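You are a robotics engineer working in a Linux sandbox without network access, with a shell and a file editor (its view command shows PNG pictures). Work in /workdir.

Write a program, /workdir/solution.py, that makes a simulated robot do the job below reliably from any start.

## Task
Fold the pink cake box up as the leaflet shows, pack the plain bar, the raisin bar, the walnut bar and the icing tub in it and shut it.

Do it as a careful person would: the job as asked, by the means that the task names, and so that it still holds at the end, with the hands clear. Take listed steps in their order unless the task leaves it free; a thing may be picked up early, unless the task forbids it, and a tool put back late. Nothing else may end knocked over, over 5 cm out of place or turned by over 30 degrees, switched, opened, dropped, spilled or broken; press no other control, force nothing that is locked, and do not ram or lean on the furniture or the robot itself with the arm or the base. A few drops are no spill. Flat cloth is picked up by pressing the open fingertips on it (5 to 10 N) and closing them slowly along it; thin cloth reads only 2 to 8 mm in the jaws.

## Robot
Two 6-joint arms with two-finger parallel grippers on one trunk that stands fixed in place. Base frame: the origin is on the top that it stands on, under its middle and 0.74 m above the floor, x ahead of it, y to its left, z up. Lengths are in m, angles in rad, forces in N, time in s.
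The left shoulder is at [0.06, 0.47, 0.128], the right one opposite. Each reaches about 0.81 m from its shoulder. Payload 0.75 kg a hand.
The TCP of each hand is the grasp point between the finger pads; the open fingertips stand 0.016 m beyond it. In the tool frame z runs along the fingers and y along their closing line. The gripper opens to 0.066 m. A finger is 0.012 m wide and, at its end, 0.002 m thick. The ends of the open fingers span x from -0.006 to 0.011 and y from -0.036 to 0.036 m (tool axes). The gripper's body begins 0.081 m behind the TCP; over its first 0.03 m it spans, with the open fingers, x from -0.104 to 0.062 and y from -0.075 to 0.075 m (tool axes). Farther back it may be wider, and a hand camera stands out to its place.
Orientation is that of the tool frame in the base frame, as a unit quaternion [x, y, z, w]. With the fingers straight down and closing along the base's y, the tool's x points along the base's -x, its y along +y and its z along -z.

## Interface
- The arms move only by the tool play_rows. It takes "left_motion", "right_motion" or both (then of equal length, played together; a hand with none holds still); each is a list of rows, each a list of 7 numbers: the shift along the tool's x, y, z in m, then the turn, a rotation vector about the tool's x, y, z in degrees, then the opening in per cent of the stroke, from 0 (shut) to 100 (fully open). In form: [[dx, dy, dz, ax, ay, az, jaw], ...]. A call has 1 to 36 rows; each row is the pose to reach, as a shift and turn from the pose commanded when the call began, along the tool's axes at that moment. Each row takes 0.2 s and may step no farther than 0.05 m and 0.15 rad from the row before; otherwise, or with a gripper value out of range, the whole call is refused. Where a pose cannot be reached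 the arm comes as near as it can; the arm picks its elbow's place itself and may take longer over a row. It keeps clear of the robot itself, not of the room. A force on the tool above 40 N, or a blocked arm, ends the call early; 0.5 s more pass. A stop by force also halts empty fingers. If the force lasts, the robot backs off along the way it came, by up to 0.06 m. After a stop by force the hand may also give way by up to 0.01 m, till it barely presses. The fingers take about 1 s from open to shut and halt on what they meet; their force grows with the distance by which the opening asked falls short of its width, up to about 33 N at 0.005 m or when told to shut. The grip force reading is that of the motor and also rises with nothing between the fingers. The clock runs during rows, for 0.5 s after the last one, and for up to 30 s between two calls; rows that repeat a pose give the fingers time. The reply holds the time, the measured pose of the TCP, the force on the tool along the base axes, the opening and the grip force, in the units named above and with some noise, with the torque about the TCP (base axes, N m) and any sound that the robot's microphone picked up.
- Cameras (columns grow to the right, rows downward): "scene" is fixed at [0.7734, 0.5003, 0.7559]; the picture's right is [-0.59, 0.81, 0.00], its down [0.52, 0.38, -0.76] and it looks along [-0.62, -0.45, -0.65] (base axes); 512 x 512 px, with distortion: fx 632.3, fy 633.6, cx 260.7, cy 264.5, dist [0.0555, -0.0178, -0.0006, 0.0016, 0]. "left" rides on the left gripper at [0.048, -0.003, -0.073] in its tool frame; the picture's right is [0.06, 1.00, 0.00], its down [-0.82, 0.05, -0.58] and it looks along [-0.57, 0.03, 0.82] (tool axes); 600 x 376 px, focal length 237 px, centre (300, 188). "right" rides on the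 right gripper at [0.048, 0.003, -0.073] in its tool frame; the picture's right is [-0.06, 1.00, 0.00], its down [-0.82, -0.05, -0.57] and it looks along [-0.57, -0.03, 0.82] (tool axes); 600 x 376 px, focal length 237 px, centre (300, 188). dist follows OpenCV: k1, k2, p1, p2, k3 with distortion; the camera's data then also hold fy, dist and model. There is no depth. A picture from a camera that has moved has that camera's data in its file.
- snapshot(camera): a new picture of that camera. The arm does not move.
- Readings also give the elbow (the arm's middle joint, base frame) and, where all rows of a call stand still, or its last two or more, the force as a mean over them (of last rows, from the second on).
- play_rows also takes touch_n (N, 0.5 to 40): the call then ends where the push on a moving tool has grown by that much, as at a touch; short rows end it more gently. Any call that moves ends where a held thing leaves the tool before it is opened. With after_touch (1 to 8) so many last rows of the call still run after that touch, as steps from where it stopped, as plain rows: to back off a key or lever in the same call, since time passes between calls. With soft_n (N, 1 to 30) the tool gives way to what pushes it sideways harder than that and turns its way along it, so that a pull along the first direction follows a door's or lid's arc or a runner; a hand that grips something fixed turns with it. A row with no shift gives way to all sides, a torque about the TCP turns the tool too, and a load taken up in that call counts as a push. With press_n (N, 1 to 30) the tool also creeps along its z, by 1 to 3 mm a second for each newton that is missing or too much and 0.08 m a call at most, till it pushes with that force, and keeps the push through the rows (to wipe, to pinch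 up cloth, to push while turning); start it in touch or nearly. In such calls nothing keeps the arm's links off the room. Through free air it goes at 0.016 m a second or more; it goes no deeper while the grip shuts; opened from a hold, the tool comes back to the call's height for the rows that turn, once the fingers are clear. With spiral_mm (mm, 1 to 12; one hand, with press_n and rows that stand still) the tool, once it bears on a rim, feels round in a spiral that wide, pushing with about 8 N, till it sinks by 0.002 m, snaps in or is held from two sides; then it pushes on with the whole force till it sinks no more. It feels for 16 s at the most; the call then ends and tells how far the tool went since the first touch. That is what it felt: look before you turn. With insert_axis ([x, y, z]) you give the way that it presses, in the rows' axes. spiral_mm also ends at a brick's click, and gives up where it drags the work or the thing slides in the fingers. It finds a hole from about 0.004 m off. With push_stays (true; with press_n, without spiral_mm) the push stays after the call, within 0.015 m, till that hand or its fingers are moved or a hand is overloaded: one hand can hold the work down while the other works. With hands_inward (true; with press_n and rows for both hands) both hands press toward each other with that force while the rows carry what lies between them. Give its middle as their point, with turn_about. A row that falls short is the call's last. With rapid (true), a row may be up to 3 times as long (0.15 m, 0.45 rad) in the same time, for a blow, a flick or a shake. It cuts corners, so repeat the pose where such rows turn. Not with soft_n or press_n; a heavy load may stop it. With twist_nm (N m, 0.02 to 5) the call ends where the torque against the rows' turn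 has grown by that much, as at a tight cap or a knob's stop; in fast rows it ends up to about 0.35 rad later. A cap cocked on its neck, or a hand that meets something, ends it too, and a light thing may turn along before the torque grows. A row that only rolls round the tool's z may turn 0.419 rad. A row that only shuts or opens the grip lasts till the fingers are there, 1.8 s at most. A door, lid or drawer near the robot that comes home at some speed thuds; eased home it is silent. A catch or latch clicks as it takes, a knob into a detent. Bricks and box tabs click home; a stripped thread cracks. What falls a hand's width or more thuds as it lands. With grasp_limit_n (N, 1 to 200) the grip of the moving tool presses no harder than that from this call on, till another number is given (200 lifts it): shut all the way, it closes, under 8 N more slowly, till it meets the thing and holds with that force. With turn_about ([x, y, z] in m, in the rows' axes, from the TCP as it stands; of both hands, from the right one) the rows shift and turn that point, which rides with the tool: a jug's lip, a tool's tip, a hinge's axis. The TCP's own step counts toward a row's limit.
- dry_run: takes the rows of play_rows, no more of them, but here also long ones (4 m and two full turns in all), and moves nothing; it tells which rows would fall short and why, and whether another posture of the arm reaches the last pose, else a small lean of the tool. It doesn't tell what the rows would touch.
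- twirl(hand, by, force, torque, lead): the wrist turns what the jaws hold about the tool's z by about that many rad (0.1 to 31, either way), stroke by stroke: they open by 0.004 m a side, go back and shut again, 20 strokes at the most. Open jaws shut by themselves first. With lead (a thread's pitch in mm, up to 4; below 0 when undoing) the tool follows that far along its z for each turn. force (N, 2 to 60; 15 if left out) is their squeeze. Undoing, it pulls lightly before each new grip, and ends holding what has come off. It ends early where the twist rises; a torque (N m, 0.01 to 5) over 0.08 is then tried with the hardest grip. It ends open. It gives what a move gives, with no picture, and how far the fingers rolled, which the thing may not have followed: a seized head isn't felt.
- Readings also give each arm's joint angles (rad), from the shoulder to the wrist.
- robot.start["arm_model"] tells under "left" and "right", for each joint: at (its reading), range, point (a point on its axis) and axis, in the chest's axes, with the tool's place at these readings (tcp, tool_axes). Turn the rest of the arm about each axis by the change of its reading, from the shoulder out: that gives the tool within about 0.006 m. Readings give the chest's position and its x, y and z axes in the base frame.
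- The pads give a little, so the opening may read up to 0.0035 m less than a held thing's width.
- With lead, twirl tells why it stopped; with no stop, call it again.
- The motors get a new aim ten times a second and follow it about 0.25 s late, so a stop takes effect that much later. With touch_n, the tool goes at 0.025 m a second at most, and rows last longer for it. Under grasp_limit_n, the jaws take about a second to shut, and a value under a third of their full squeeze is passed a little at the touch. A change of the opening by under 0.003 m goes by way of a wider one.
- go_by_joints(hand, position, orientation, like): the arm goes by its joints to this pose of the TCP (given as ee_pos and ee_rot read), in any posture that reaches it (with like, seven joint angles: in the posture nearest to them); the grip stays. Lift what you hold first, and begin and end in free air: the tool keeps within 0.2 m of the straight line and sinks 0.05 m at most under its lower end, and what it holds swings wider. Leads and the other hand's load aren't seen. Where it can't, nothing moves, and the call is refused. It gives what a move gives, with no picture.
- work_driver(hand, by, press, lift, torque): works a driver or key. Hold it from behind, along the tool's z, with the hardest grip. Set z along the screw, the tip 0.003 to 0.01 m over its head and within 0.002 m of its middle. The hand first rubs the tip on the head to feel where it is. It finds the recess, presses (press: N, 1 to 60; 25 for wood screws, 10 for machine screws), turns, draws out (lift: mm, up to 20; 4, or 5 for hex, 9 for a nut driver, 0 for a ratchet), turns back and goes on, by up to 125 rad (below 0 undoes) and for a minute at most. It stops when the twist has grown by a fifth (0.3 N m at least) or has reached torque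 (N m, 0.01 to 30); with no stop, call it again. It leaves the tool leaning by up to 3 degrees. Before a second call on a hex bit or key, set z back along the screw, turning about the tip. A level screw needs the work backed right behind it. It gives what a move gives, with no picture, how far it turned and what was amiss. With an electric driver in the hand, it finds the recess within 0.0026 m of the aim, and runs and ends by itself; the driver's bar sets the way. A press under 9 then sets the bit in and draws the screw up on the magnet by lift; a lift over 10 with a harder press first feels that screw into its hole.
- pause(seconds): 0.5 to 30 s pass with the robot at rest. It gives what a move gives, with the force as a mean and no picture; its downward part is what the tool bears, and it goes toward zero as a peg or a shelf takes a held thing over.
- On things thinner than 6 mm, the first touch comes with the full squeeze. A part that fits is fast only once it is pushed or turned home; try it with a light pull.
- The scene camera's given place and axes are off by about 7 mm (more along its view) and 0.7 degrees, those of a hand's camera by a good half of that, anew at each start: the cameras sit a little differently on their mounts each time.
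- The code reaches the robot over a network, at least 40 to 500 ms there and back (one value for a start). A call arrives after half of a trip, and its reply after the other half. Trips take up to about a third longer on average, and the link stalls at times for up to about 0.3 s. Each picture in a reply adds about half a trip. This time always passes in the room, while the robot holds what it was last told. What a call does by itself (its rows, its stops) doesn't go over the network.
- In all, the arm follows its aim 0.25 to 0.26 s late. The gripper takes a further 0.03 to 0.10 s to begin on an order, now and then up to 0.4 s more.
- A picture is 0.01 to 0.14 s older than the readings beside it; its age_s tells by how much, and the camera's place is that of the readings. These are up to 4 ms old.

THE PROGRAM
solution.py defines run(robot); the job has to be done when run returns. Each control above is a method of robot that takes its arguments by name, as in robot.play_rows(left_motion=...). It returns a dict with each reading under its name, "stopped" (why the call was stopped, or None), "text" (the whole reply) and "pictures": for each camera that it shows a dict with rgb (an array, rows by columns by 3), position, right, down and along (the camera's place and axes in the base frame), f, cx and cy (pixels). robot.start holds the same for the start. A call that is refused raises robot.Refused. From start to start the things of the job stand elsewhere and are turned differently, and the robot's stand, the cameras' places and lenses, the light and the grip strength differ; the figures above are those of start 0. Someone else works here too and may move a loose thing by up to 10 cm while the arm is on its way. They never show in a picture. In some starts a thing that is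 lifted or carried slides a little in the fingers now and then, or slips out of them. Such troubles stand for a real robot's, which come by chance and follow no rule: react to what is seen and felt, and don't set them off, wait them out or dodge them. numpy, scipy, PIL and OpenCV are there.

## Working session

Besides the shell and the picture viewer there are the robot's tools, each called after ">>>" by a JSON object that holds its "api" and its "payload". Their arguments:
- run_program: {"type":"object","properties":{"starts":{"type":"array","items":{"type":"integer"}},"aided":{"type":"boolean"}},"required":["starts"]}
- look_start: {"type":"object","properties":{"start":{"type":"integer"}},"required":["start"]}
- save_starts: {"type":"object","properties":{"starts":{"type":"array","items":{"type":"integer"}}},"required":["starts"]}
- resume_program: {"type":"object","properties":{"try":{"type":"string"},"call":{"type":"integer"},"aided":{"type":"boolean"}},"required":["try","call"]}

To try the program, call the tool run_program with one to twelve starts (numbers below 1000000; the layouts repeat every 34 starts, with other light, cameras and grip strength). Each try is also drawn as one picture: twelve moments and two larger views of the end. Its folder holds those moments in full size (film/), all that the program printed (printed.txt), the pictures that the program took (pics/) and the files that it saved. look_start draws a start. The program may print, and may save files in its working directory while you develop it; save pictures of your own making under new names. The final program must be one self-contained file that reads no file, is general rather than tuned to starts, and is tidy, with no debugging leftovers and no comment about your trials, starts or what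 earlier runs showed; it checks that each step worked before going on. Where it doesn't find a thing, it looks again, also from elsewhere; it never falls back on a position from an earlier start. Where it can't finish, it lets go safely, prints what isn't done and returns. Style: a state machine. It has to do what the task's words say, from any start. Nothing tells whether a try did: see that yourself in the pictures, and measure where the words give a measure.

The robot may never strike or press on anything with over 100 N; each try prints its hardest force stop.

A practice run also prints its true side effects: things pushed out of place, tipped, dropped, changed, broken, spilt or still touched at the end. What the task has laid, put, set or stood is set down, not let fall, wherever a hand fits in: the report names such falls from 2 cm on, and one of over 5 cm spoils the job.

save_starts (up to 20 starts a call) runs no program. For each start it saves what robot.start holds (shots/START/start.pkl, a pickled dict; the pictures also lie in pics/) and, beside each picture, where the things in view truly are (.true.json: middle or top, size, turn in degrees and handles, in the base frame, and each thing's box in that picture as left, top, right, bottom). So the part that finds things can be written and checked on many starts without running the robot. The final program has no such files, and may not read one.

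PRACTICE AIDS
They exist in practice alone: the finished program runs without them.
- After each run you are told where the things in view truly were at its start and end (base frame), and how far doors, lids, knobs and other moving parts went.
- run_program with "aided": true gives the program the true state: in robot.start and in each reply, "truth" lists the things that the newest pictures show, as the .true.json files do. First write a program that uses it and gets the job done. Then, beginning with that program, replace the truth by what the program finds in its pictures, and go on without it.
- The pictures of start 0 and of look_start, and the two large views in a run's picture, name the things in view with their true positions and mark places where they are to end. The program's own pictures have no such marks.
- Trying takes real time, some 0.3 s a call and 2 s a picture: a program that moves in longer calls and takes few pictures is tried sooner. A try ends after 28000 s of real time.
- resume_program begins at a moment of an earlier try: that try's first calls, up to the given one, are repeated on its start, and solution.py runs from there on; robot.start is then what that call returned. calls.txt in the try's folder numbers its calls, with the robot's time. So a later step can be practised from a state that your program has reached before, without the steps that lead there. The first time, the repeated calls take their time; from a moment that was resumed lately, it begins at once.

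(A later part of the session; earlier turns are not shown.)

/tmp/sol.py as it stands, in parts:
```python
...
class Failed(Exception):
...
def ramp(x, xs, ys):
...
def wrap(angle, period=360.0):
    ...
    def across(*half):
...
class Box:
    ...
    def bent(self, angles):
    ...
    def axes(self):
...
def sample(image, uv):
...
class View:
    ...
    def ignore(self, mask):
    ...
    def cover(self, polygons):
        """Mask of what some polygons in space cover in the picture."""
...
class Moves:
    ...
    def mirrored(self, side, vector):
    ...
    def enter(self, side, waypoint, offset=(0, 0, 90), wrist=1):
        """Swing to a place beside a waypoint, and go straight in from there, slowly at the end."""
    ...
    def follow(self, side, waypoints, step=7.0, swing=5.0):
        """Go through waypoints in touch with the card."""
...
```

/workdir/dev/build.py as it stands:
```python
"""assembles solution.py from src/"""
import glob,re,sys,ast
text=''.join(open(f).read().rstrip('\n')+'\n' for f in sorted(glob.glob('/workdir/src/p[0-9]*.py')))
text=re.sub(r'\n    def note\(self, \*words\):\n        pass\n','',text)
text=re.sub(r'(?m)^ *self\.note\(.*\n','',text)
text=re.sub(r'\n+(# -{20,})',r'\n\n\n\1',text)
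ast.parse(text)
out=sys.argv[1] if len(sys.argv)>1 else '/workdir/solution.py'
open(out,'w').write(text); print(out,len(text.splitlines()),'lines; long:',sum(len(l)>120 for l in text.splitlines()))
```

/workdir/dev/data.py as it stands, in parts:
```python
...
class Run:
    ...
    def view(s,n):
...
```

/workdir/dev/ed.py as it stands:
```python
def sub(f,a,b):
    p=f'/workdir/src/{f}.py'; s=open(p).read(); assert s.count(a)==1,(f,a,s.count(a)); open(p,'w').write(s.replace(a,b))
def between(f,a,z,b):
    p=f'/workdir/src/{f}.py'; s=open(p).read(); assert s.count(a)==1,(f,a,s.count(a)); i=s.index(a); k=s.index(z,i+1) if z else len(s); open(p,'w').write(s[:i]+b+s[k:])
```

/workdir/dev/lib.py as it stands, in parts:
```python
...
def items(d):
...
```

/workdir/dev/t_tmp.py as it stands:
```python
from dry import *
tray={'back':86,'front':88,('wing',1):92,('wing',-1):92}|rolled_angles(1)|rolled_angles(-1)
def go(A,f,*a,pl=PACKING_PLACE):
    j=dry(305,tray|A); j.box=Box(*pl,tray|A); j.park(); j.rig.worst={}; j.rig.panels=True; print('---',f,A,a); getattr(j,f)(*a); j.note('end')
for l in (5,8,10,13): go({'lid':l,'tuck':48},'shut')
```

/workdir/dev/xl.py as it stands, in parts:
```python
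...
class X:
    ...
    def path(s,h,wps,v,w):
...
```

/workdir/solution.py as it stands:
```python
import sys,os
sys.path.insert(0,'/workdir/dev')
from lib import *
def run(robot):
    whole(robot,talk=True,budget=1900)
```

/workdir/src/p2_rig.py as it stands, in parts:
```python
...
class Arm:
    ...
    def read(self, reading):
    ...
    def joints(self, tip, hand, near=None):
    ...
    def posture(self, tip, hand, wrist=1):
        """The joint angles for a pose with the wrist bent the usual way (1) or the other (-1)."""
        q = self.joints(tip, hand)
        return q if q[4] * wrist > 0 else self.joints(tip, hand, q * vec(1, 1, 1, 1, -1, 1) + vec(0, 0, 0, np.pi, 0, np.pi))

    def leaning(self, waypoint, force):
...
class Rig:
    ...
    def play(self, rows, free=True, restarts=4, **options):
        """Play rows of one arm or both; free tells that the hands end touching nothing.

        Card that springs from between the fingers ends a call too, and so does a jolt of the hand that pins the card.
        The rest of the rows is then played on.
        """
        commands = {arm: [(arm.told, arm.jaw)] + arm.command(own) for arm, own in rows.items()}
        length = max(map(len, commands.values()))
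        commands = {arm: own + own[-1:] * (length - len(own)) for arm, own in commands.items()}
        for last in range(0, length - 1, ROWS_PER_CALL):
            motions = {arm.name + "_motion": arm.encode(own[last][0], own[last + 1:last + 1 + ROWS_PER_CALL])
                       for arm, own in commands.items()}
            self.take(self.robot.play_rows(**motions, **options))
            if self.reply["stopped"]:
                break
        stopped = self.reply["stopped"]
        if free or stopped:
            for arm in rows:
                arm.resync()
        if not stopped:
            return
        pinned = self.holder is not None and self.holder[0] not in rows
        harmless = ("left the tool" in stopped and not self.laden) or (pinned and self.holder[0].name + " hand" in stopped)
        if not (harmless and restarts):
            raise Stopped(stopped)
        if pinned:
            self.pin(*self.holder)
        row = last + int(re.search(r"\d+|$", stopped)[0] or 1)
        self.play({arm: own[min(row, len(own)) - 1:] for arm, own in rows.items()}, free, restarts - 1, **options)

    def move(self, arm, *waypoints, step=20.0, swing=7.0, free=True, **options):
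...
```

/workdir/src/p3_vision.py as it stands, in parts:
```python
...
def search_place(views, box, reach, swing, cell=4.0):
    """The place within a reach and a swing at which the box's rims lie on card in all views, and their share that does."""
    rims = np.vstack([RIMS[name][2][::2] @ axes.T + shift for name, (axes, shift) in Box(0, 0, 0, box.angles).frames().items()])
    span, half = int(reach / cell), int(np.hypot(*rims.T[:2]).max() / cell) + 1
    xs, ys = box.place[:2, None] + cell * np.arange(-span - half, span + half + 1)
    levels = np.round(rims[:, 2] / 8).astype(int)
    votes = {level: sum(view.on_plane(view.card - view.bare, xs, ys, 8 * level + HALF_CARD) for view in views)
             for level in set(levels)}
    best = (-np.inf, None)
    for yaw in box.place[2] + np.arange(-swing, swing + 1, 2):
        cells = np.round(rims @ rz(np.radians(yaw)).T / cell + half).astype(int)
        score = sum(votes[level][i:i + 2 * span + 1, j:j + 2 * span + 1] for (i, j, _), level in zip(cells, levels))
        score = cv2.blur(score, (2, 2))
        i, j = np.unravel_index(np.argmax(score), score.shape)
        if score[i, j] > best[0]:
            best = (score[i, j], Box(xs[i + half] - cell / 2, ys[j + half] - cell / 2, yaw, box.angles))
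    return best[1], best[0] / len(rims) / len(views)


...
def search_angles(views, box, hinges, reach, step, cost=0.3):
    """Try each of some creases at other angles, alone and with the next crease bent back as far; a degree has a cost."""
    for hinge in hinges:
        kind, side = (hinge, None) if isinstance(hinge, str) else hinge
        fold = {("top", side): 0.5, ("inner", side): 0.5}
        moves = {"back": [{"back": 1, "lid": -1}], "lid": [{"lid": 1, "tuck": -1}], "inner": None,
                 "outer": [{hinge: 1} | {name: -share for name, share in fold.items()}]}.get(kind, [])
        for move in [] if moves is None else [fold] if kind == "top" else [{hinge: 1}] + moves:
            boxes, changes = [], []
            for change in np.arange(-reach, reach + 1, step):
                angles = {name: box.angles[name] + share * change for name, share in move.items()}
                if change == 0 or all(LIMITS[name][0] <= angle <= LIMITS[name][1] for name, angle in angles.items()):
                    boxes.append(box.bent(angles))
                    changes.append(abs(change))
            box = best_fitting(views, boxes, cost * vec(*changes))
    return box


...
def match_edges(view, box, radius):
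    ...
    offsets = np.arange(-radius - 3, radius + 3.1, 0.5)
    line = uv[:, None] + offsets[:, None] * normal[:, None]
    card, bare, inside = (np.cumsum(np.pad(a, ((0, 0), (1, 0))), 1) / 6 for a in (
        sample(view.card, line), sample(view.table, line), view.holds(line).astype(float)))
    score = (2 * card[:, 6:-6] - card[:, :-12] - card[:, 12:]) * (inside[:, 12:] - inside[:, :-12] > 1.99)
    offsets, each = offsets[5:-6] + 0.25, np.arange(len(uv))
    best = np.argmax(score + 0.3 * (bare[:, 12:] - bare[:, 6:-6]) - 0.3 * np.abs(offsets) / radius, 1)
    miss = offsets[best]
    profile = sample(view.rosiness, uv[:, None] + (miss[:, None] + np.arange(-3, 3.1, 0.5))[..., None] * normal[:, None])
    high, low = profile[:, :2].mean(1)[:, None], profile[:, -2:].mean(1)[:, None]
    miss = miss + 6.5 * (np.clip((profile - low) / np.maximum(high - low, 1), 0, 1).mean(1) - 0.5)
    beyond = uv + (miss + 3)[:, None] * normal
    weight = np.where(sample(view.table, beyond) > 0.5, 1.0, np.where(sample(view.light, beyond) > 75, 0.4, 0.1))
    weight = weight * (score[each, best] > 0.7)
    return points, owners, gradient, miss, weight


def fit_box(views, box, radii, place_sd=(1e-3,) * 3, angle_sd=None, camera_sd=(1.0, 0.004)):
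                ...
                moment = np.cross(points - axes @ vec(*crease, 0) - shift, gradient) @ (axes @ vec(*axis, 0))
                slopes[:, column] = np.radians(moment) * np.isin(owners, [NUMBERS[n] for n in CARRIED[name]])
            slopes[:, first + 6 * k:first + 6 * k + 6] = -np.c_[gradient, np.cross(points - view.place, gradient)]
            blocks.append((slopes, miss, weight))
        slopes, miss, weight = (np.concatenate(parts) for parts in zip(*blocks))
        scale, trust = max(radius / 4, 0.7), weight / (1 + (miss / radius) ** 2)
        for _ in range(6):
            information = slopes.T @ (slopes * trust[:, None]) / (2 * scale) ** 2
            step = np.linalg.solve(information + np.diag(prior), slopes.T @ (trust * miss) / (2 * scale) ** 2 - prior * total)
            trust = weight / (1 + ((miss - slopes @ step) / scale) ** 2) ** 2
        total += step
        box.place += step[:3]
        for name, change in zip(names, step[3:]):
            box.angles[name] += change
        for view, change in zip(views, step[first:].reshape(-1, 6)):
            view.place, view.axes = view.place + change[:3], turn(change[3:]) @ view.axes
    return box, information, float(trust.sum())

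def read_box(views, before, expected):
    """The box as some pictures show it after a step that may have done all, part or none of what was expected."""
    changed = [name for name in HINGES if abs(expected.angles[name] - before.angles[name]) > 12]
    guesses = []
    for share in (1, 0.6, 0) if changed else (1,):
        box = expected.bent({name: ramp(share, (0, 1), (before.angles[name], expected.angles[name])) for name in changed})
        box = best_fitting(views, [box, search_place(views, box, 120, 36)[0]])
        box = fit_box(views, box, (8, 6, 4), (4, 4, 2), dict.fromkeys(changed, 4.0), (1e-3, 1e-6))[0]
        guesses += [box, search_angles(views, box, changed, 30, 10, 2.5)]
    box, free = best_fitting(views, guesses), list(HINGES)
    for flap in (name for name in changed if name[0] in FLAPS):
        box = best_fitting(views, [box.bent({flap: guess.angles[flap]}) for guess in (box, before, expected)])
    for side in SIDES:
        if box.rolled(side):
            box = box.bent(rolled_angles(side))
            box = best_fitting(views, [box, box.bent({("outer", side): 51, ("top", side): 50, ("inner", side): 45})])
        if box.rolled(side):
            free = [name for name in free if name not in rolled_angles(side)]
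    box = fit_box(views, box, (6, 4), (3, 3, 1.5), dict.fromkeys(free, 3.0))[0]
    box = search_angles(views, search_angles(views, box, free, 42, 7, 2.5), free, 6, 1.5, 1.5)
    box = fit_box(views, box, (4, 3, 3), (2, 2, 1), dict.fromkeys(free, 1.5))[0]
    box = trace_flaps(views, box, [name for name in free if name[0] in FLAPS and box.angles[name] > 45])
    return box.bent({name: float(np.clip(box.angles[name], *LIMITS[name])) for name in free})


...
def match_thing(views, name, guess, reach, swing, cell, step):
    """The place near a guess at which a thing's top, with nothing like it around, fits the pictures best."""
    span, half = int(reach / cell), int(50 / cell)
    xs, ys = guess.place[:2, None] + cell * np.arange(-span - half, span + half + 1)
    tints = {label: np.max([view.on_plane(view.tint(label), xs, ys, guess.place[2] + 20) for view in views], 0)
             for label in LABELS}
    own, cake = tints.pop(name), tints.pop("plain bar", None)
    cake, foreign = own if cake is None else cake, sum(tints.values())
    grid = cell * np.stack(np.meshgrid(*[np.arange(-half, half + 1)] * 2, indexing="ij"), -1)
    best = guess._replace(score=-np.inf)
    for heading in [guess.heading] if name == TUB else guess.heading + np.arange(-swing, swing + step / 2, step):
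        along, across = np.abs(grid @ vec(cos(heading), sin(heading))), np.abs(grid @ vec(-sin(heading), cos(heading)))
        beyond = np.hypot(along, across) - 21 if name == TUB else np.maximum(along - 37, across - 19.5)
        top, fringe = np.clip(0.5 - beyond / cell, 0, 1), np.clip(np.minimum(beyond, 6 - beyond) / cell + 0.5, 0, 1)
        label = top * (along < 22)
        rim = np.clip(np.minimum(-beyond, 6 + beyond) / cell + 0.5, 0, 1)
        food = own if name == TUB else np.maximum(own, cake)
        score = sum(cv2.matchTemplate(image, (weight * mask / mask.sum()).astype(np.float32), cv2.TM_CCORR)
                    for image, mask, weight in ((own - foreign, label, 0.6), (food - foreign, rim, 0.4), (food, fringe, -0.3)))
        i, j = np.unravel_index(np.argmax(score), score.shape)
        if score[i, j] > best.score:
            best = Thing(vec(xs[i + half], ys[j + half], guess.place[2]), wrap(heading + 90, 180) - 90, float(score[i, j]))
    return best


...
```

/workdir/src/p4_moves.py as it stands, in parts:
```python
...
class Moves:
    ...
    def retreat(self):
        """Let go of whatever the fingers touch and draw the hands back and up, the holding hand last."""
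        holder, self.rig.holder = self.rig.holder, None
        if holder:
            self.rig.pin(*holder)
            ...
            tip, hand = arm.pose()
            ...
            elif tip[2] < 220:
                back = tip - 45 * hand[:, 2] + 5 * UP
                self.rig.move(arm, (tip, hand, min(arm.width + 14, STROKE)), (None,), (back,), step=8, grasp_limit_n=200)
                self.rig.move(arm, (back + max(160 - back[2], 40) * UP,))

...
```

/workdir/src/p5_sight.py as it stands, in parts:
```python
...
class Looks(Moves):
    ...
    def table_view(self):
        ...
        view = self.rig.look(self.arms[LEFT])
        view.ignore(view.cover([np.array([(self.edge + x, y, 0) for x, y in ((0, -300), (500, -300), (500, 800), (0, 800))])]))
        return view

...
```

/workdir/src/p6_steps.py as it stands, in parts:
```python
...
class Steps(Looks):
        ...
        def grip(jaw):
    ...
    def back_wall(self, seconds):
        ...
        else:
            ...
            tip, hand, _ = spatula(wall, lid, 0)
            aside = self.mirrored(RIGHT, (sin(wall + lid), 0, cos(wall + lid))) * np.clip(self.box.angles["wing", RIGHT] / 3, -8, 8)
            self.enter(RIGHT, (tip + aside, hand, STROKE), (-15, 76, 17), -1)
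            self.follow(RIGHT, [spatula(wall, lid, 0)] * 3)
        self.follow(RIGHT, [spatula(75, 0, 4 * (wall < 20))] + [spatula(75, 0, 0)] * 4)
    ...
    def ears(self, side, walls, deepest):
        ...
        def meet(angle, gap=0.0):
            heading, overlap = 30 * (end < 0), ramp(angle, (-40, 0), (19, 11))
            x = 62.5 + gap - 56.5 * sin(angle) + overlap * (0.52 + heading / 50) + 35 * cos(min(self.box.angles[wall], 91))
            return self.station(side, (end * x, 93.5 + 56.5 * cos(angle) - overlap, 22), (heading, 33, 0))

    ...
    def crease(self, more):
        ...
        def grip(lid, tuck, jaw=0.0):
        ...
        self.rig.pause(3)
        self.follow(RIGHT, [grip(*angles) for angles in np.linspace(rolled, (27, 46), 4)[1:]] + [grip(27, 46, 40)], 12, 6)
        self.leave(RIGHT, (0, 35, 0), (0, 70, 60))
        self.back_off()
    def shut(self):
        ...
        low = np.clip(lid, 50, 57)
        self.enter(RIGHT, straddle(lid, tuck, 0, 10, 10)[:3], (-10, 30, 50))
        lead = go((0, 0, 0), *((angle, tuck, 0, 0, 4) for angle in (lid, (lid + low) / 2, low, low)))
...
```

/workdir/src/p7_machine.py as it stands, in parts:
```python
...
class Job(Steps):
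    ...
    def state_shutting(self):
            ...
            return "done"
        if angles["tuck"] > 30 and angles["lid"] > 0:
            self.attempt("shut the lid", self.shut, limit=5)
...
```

```bash
cd /workdir/dev; export OMP_NUM_THREADS=1; for off in "(-10, 30, 50)" "(5, 30, 50)" "(12, 30, 45)" "(12, 45, 35)"; do cp ../src/p6_steps.py /tmp/p6.bak; python - <<EOF
from ed import *
sub('p6_steps','[:3], (-10, 30, 50))','[:3], $off)')
EOF
echo "== $off"; head -4 t_dry3.py > t_tmp.py; echo "for l in (5,10,16,45): go({'lid':l,'tuck':48},'shut')" >> t_tmp.py; python t_tmp.py | grep -E "lowered" | grep -o -E " r\.[^ ]*@[56]| hands[^ ]*|lowered" | paste -sd' ' | sed 's/lowered/\n/g'; cp /tmp/p6.bak ../src/p6_steps.py; done
```

```text
== (-10, 30, 50)

  r.d405/pole=-19@5  r.f+/tuck=6@5  hands.f+=25@7  r.f+/lid=10@6  r.f-/tuck=10@6 
  r.d405/pole=-6@5  r.f+/tuck=7@5  r.f+/lid=10@6  r.f-/tuck=10@6 
  r.f+/lid=10@6  r.f-/tuck=10@6 
  r.f+/lid=10@6  r.f-/tuck=10@6
== (5, 30, 50)

  r.d405/pole=-9@5  r.f+/tuck=9@5  r.f+/lid=9@6  hands.f+=25@7  r.f-/tuck=10@6 
  r.d405/pole=8@5  r.f+/tuck=7@5  r.f+/lid=10@6  r.f-/tuck=10@6 
  r.f+/lid=10@6  r.f-/tuck=10@6 
  r.f+/lid=10@6  r.f-/tuck=10@6
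== (12, 30, 45)

  r.d405/pole=-3@5  r.f+/tuck=1@5  r.f+/lid=7@6  hands.f+=25@7  r.f-/tuck=10@6 
  r.f+/tuck=4@5  r.f+/lid=8@6  r.f-/tuck=10@6 
  r.f+/tuck=11@6  r.f+/lid=9@6  r.f-/tuck=10@6 
  r.f+/lid=10@6  r.f-/tuck=10@6
== (12, 45, 35)

  r.d405/pole=-9@5  r.f+/tuck=0@5  r.f+/lid=6@6  hands.f+=25@7  r.f-/tuck=10@6 
  r.d405/pole=10@6  r.f+/tuck=1@5  r.f+/lid=8@6  r.f-/tuck=10@6 
  r.f+/tuck=1@5  r.f+/lid=9@6  r.f-/tuck=10@6 
  r.f+/lid=10@6  r.f-/tuck=10@6
```

```bash
cd /workdir/dev; export OMP_NUM_THREADS=1 OPENBLAS_NUM_THREADS=1; rm t_tmp.py; cat > /tmp/e2.py <<'EOF'
import sys; sys.path.insert(0,'/workdir/dev')
from ed import *
sub('p6_steps','[:3], (-10, 30, 50))','[:3], (3, 30, 50))')
sub('p7_machine','angles["lid"] > 0:','angles["lid"] > 5:')
sub('p2_rig','''        return q if q[4] * wrist > 0 else self.joints(tip, hand, q * vec(1, 1, 1, 1, -1, 1) + vec(0, 0, 0, np.pi, 0, np.pi))
''','''        flipped = q * vec(1, 1, 1, 1, -1, 1) + vec(0, 0, 0, np.pi, 0, np.pi)
        return q if q[4] * wrist > 0 else self.joints(tip, hand, flipped)
''')
sub('p2_rig','''        harmless = ("left the tool" in stopped and not self.laden) or (pinned and self.holder[0].name + " hand" in stopped)
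        if not (harmless and restarts):
''','''        sprung = "left the tool" in stopped and not self.laden
        jolted = pinned and self.holder[0].name + " hand" in stopped
        if not ((sprung or jolted) and restarts):
''')
sub('p3_vision','''    """The place within a reach and a swing at which the box's rims lie on card in all views, and their share that does."""
    rims = np.vstack([RIMS[name][2][::2] @ axes.T + shift for name, (axes, shift) in Box(0, 0, 0, box.angles).frames().items()])
''','''    """The place within a reach and a swing at which the box's rims best lie on card, and their share that does."""
    frames = Box(0, 0, 0, box.angles).frames()
    rims = np.vstack([RIMS[name][2][::2] @ axes.T + shift for name, (axes, shift) in frames.items()])
''')
sub('p3_vision','''"""Try each of some creases at other angles, alone and with the next crease bent back as far; a degree has a cost."""''','''"""Try some creases at other angles, each alone and with the next one bent back as far; a degree has a cost."""''')
sub('p3_vision','''    profile = sample(view.rosiness, uv[:, None] + (miss[:, None] + np.arange(-3, 3.1, 0.5))[..., None] * normal[:, None])
''','''    across = miss[:, None] + np.arange(-3, 3.1, 0.5)
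    profile = sample(view.rosiness, uv[:, None] + across[..., None] * normal[:, None])
''')
sub('p3_vision','''            step = np.linalg.solve(information + np.diag(prior), slopes.T @ (trust * miss) / (2 * scale) ** 2 - prior * total)
''','''            pull = slopes.T @ (trust * miss) / (2 * scale) ** 2 - prior * total
            step = np.linalg.solve(information + np.diag(prior), pull)
''')
sub('p3_vision','''        box = expected.bent({name: ramp(share, (0, 1), (before.angles[name], expected.angles[name])) for name in changed})
''','''        box = expected.bent({name: ramp(share, (0, 1), (before.angles[name], expected.angles[name]))
                             for name in changed})
''')
sub('p3_vision','''        score = sum(cv2.matchTemplate(image, (weight * mask / mask.sum()).astype(np.float32), cv2.TM_CCORR)
                    for image, mask, weight in ((own - foreign, label, 0.6), (food - foreign, rim, 0.4), (food, fringe, -0.3)))
''','''        terms = (own - foreign, label, 0.6), (food - foreign, rim, 0.4), (food, fringe, -0.3)
        score = sum(cv2.matchTemplate(image, (weight * mask / mask.sum()).astype(np.float32), cv2.TM_CCORR)
                    for image, mask, weight in terms)
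''')
sub('p3_vision','''            best = Thing(vec(xs[i + half], ys[j + half], guess.place[2]), wrap(heading + 90, 180) - 90, float(score[i, j]))
''','''            place = vec(xs[i + half], ys[j + half], guess.place[2])
            best = Thing(place, wrap(heading + 90, 180) - 90, float(score[i, j]))
''')
sub('p4_moves','''                back = tip - 45 * hand[:, 2] + 5 * UP
                self.rig.move(arm, (tip, hand, min(arm.width + 14, STROKE)), (None,), (back,), step=8, grasp_limit_n=200)
''','''                back, jaw = tip - 45 * hand[:, 2] + 5 * UP, min(arm.width + 14, STROKE)
                self.rig.move(arm, (tip, hand, jaw), (None,), (back,), step=8, grasp_limit_n=200)
''')
sub('p5_sight','''        view.ignore(view.cover([np.array([(self.edge + x, y, 0) for x, y in ((0, -300), (500, -300), (500, 800), (0, 800))])]))
''','''        beyond = np.array([(self.edge + x, y, 0) for x, y in ((0, -300), (500, -300), (500, 800), (0, 800))])
        view.ignore(view.cover([beyond]))
''')
sub('p6_steps','''            aside = self.mirrored(RIGHT, (sin(wall + lid), 0, cos(wall + lid))) * np.clip(self.box.angles["wing", RIGHT] / 3, -8, 8)
            self.enter(RIGHT, (tip + aside, hand, STROKE), (-15, 76, 17), -1)
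''','''            normal = self.mirrored(RIGHT, (sin(wall + lid), 0, cos(wall + lid)))
            aside = normal * np.clip(self.box.angles["wing", RIGHT] / 3, -8, 8)
            self.enter(RIGHT, (tip + aside, hand, STROKE), (-15, 76, 17), -1)
''')
sub('p6_steps','''            x = 62.5 + gap - 56.5 * sin(angle) + overlap * (0.52 + heading / 50) + 35 * cos(min(self.box.angles[wall], 91))
''','''            lean = 35 * cos(min(self.box.angles[wall], 91))
            x = 62.5 + gap - 56.5 * sin(angle) + overlap * (0.52 + heading / 50) + lean
''')
sub('p6_steps','''        self.follow(RIGHT, [grip(*angles) for angles in np.linspace(rolled, (27, 46), 4)[1:]] + [grip(27, 46, 40)], 12, 6)
''','''        easing = [grip(*angles) for angles in np.linspace(rolled, (27, 46), 4)[1:]]
        self.follow(RIGHT, easing + [grip(27, 46, 40)], 12, 6)
''')
EOF
python /tmp/e2.py; python build.py; cd ..; python - <<'EOF'
import ast,re,collections
s=open('/workdir/solution.py').read(); t=ast.parse(s)
words=collections.Counter(re.findall(r'[A-Za-z_][A-Za-z_0-9]*',s))
names=set()
for n in ast.walk(t):
    if isinstance(n,(ast.FunctionDef,ast.ClassDef)): names.add(n.name)
    if isinstance(n,ast.Name) and isinstance(n.ctx,ast.Store): names.add(n.id)
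    if isinstance(n,ast.Attribute) and isinstance(n.ctx,ast.Store): names.add(n.attr)
    if isinstance(n,ast.alias): names.add(n.asname or n.name)
print('once:',[n for n in names if words[n]<2])
# unused locals / args
for f in ast.walk(t):
    if isinstance(f,ast.FunctionDef):
        st={n.id for n in ast.walk(f) if isinstance(n,ast.Name) and isinstance(n.ctx,ast.Store)}|{a.arg for a in f.args.args}
        ld={n.id for n in ast.walk(f) if isinstance(n,ast.Name) and isinstance(n.ctx,ast.Load)}
        u=st-ld-{'_','self'}
        if u: print(f.name,u)
import builtins
defs=names|{a.arg for f in ast.walk(t) if isinstance(f,(ast.FunctionDef,ast.Lambda)) for a in f.args.args+[x for x in (f.args.vararg,f.args.kwarg) if x]}|set(dir(builtins))|{h.name for h in ast.walk(t) if isinstance(h,ast.ExceptHandler)}
print('undefined',{n.id for n in ast.walk(t) if isinstance(n,ast.Name)}-defs)
EOF
grep -n "note\|truth\|open(" solution.py | head; cd dev; python t_dry3.py 2>&1 | tail -3 | cut -c1-200
```

```text
/workdir/solution.py 1721 lines; long: 0
once: []
undefined set()
1176:    """Each step is one attempt; it notes in self.bends the angles that it means to leave the creases at."""
let go  r.rail/tuck=9@7
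pinched  r.f+/wing-=10@9 r.rail/tuck=8@18
end  
```

```bash
cd /workdir
cp solution.py /tmp/sol_051.py
```

```text
(no output)
```

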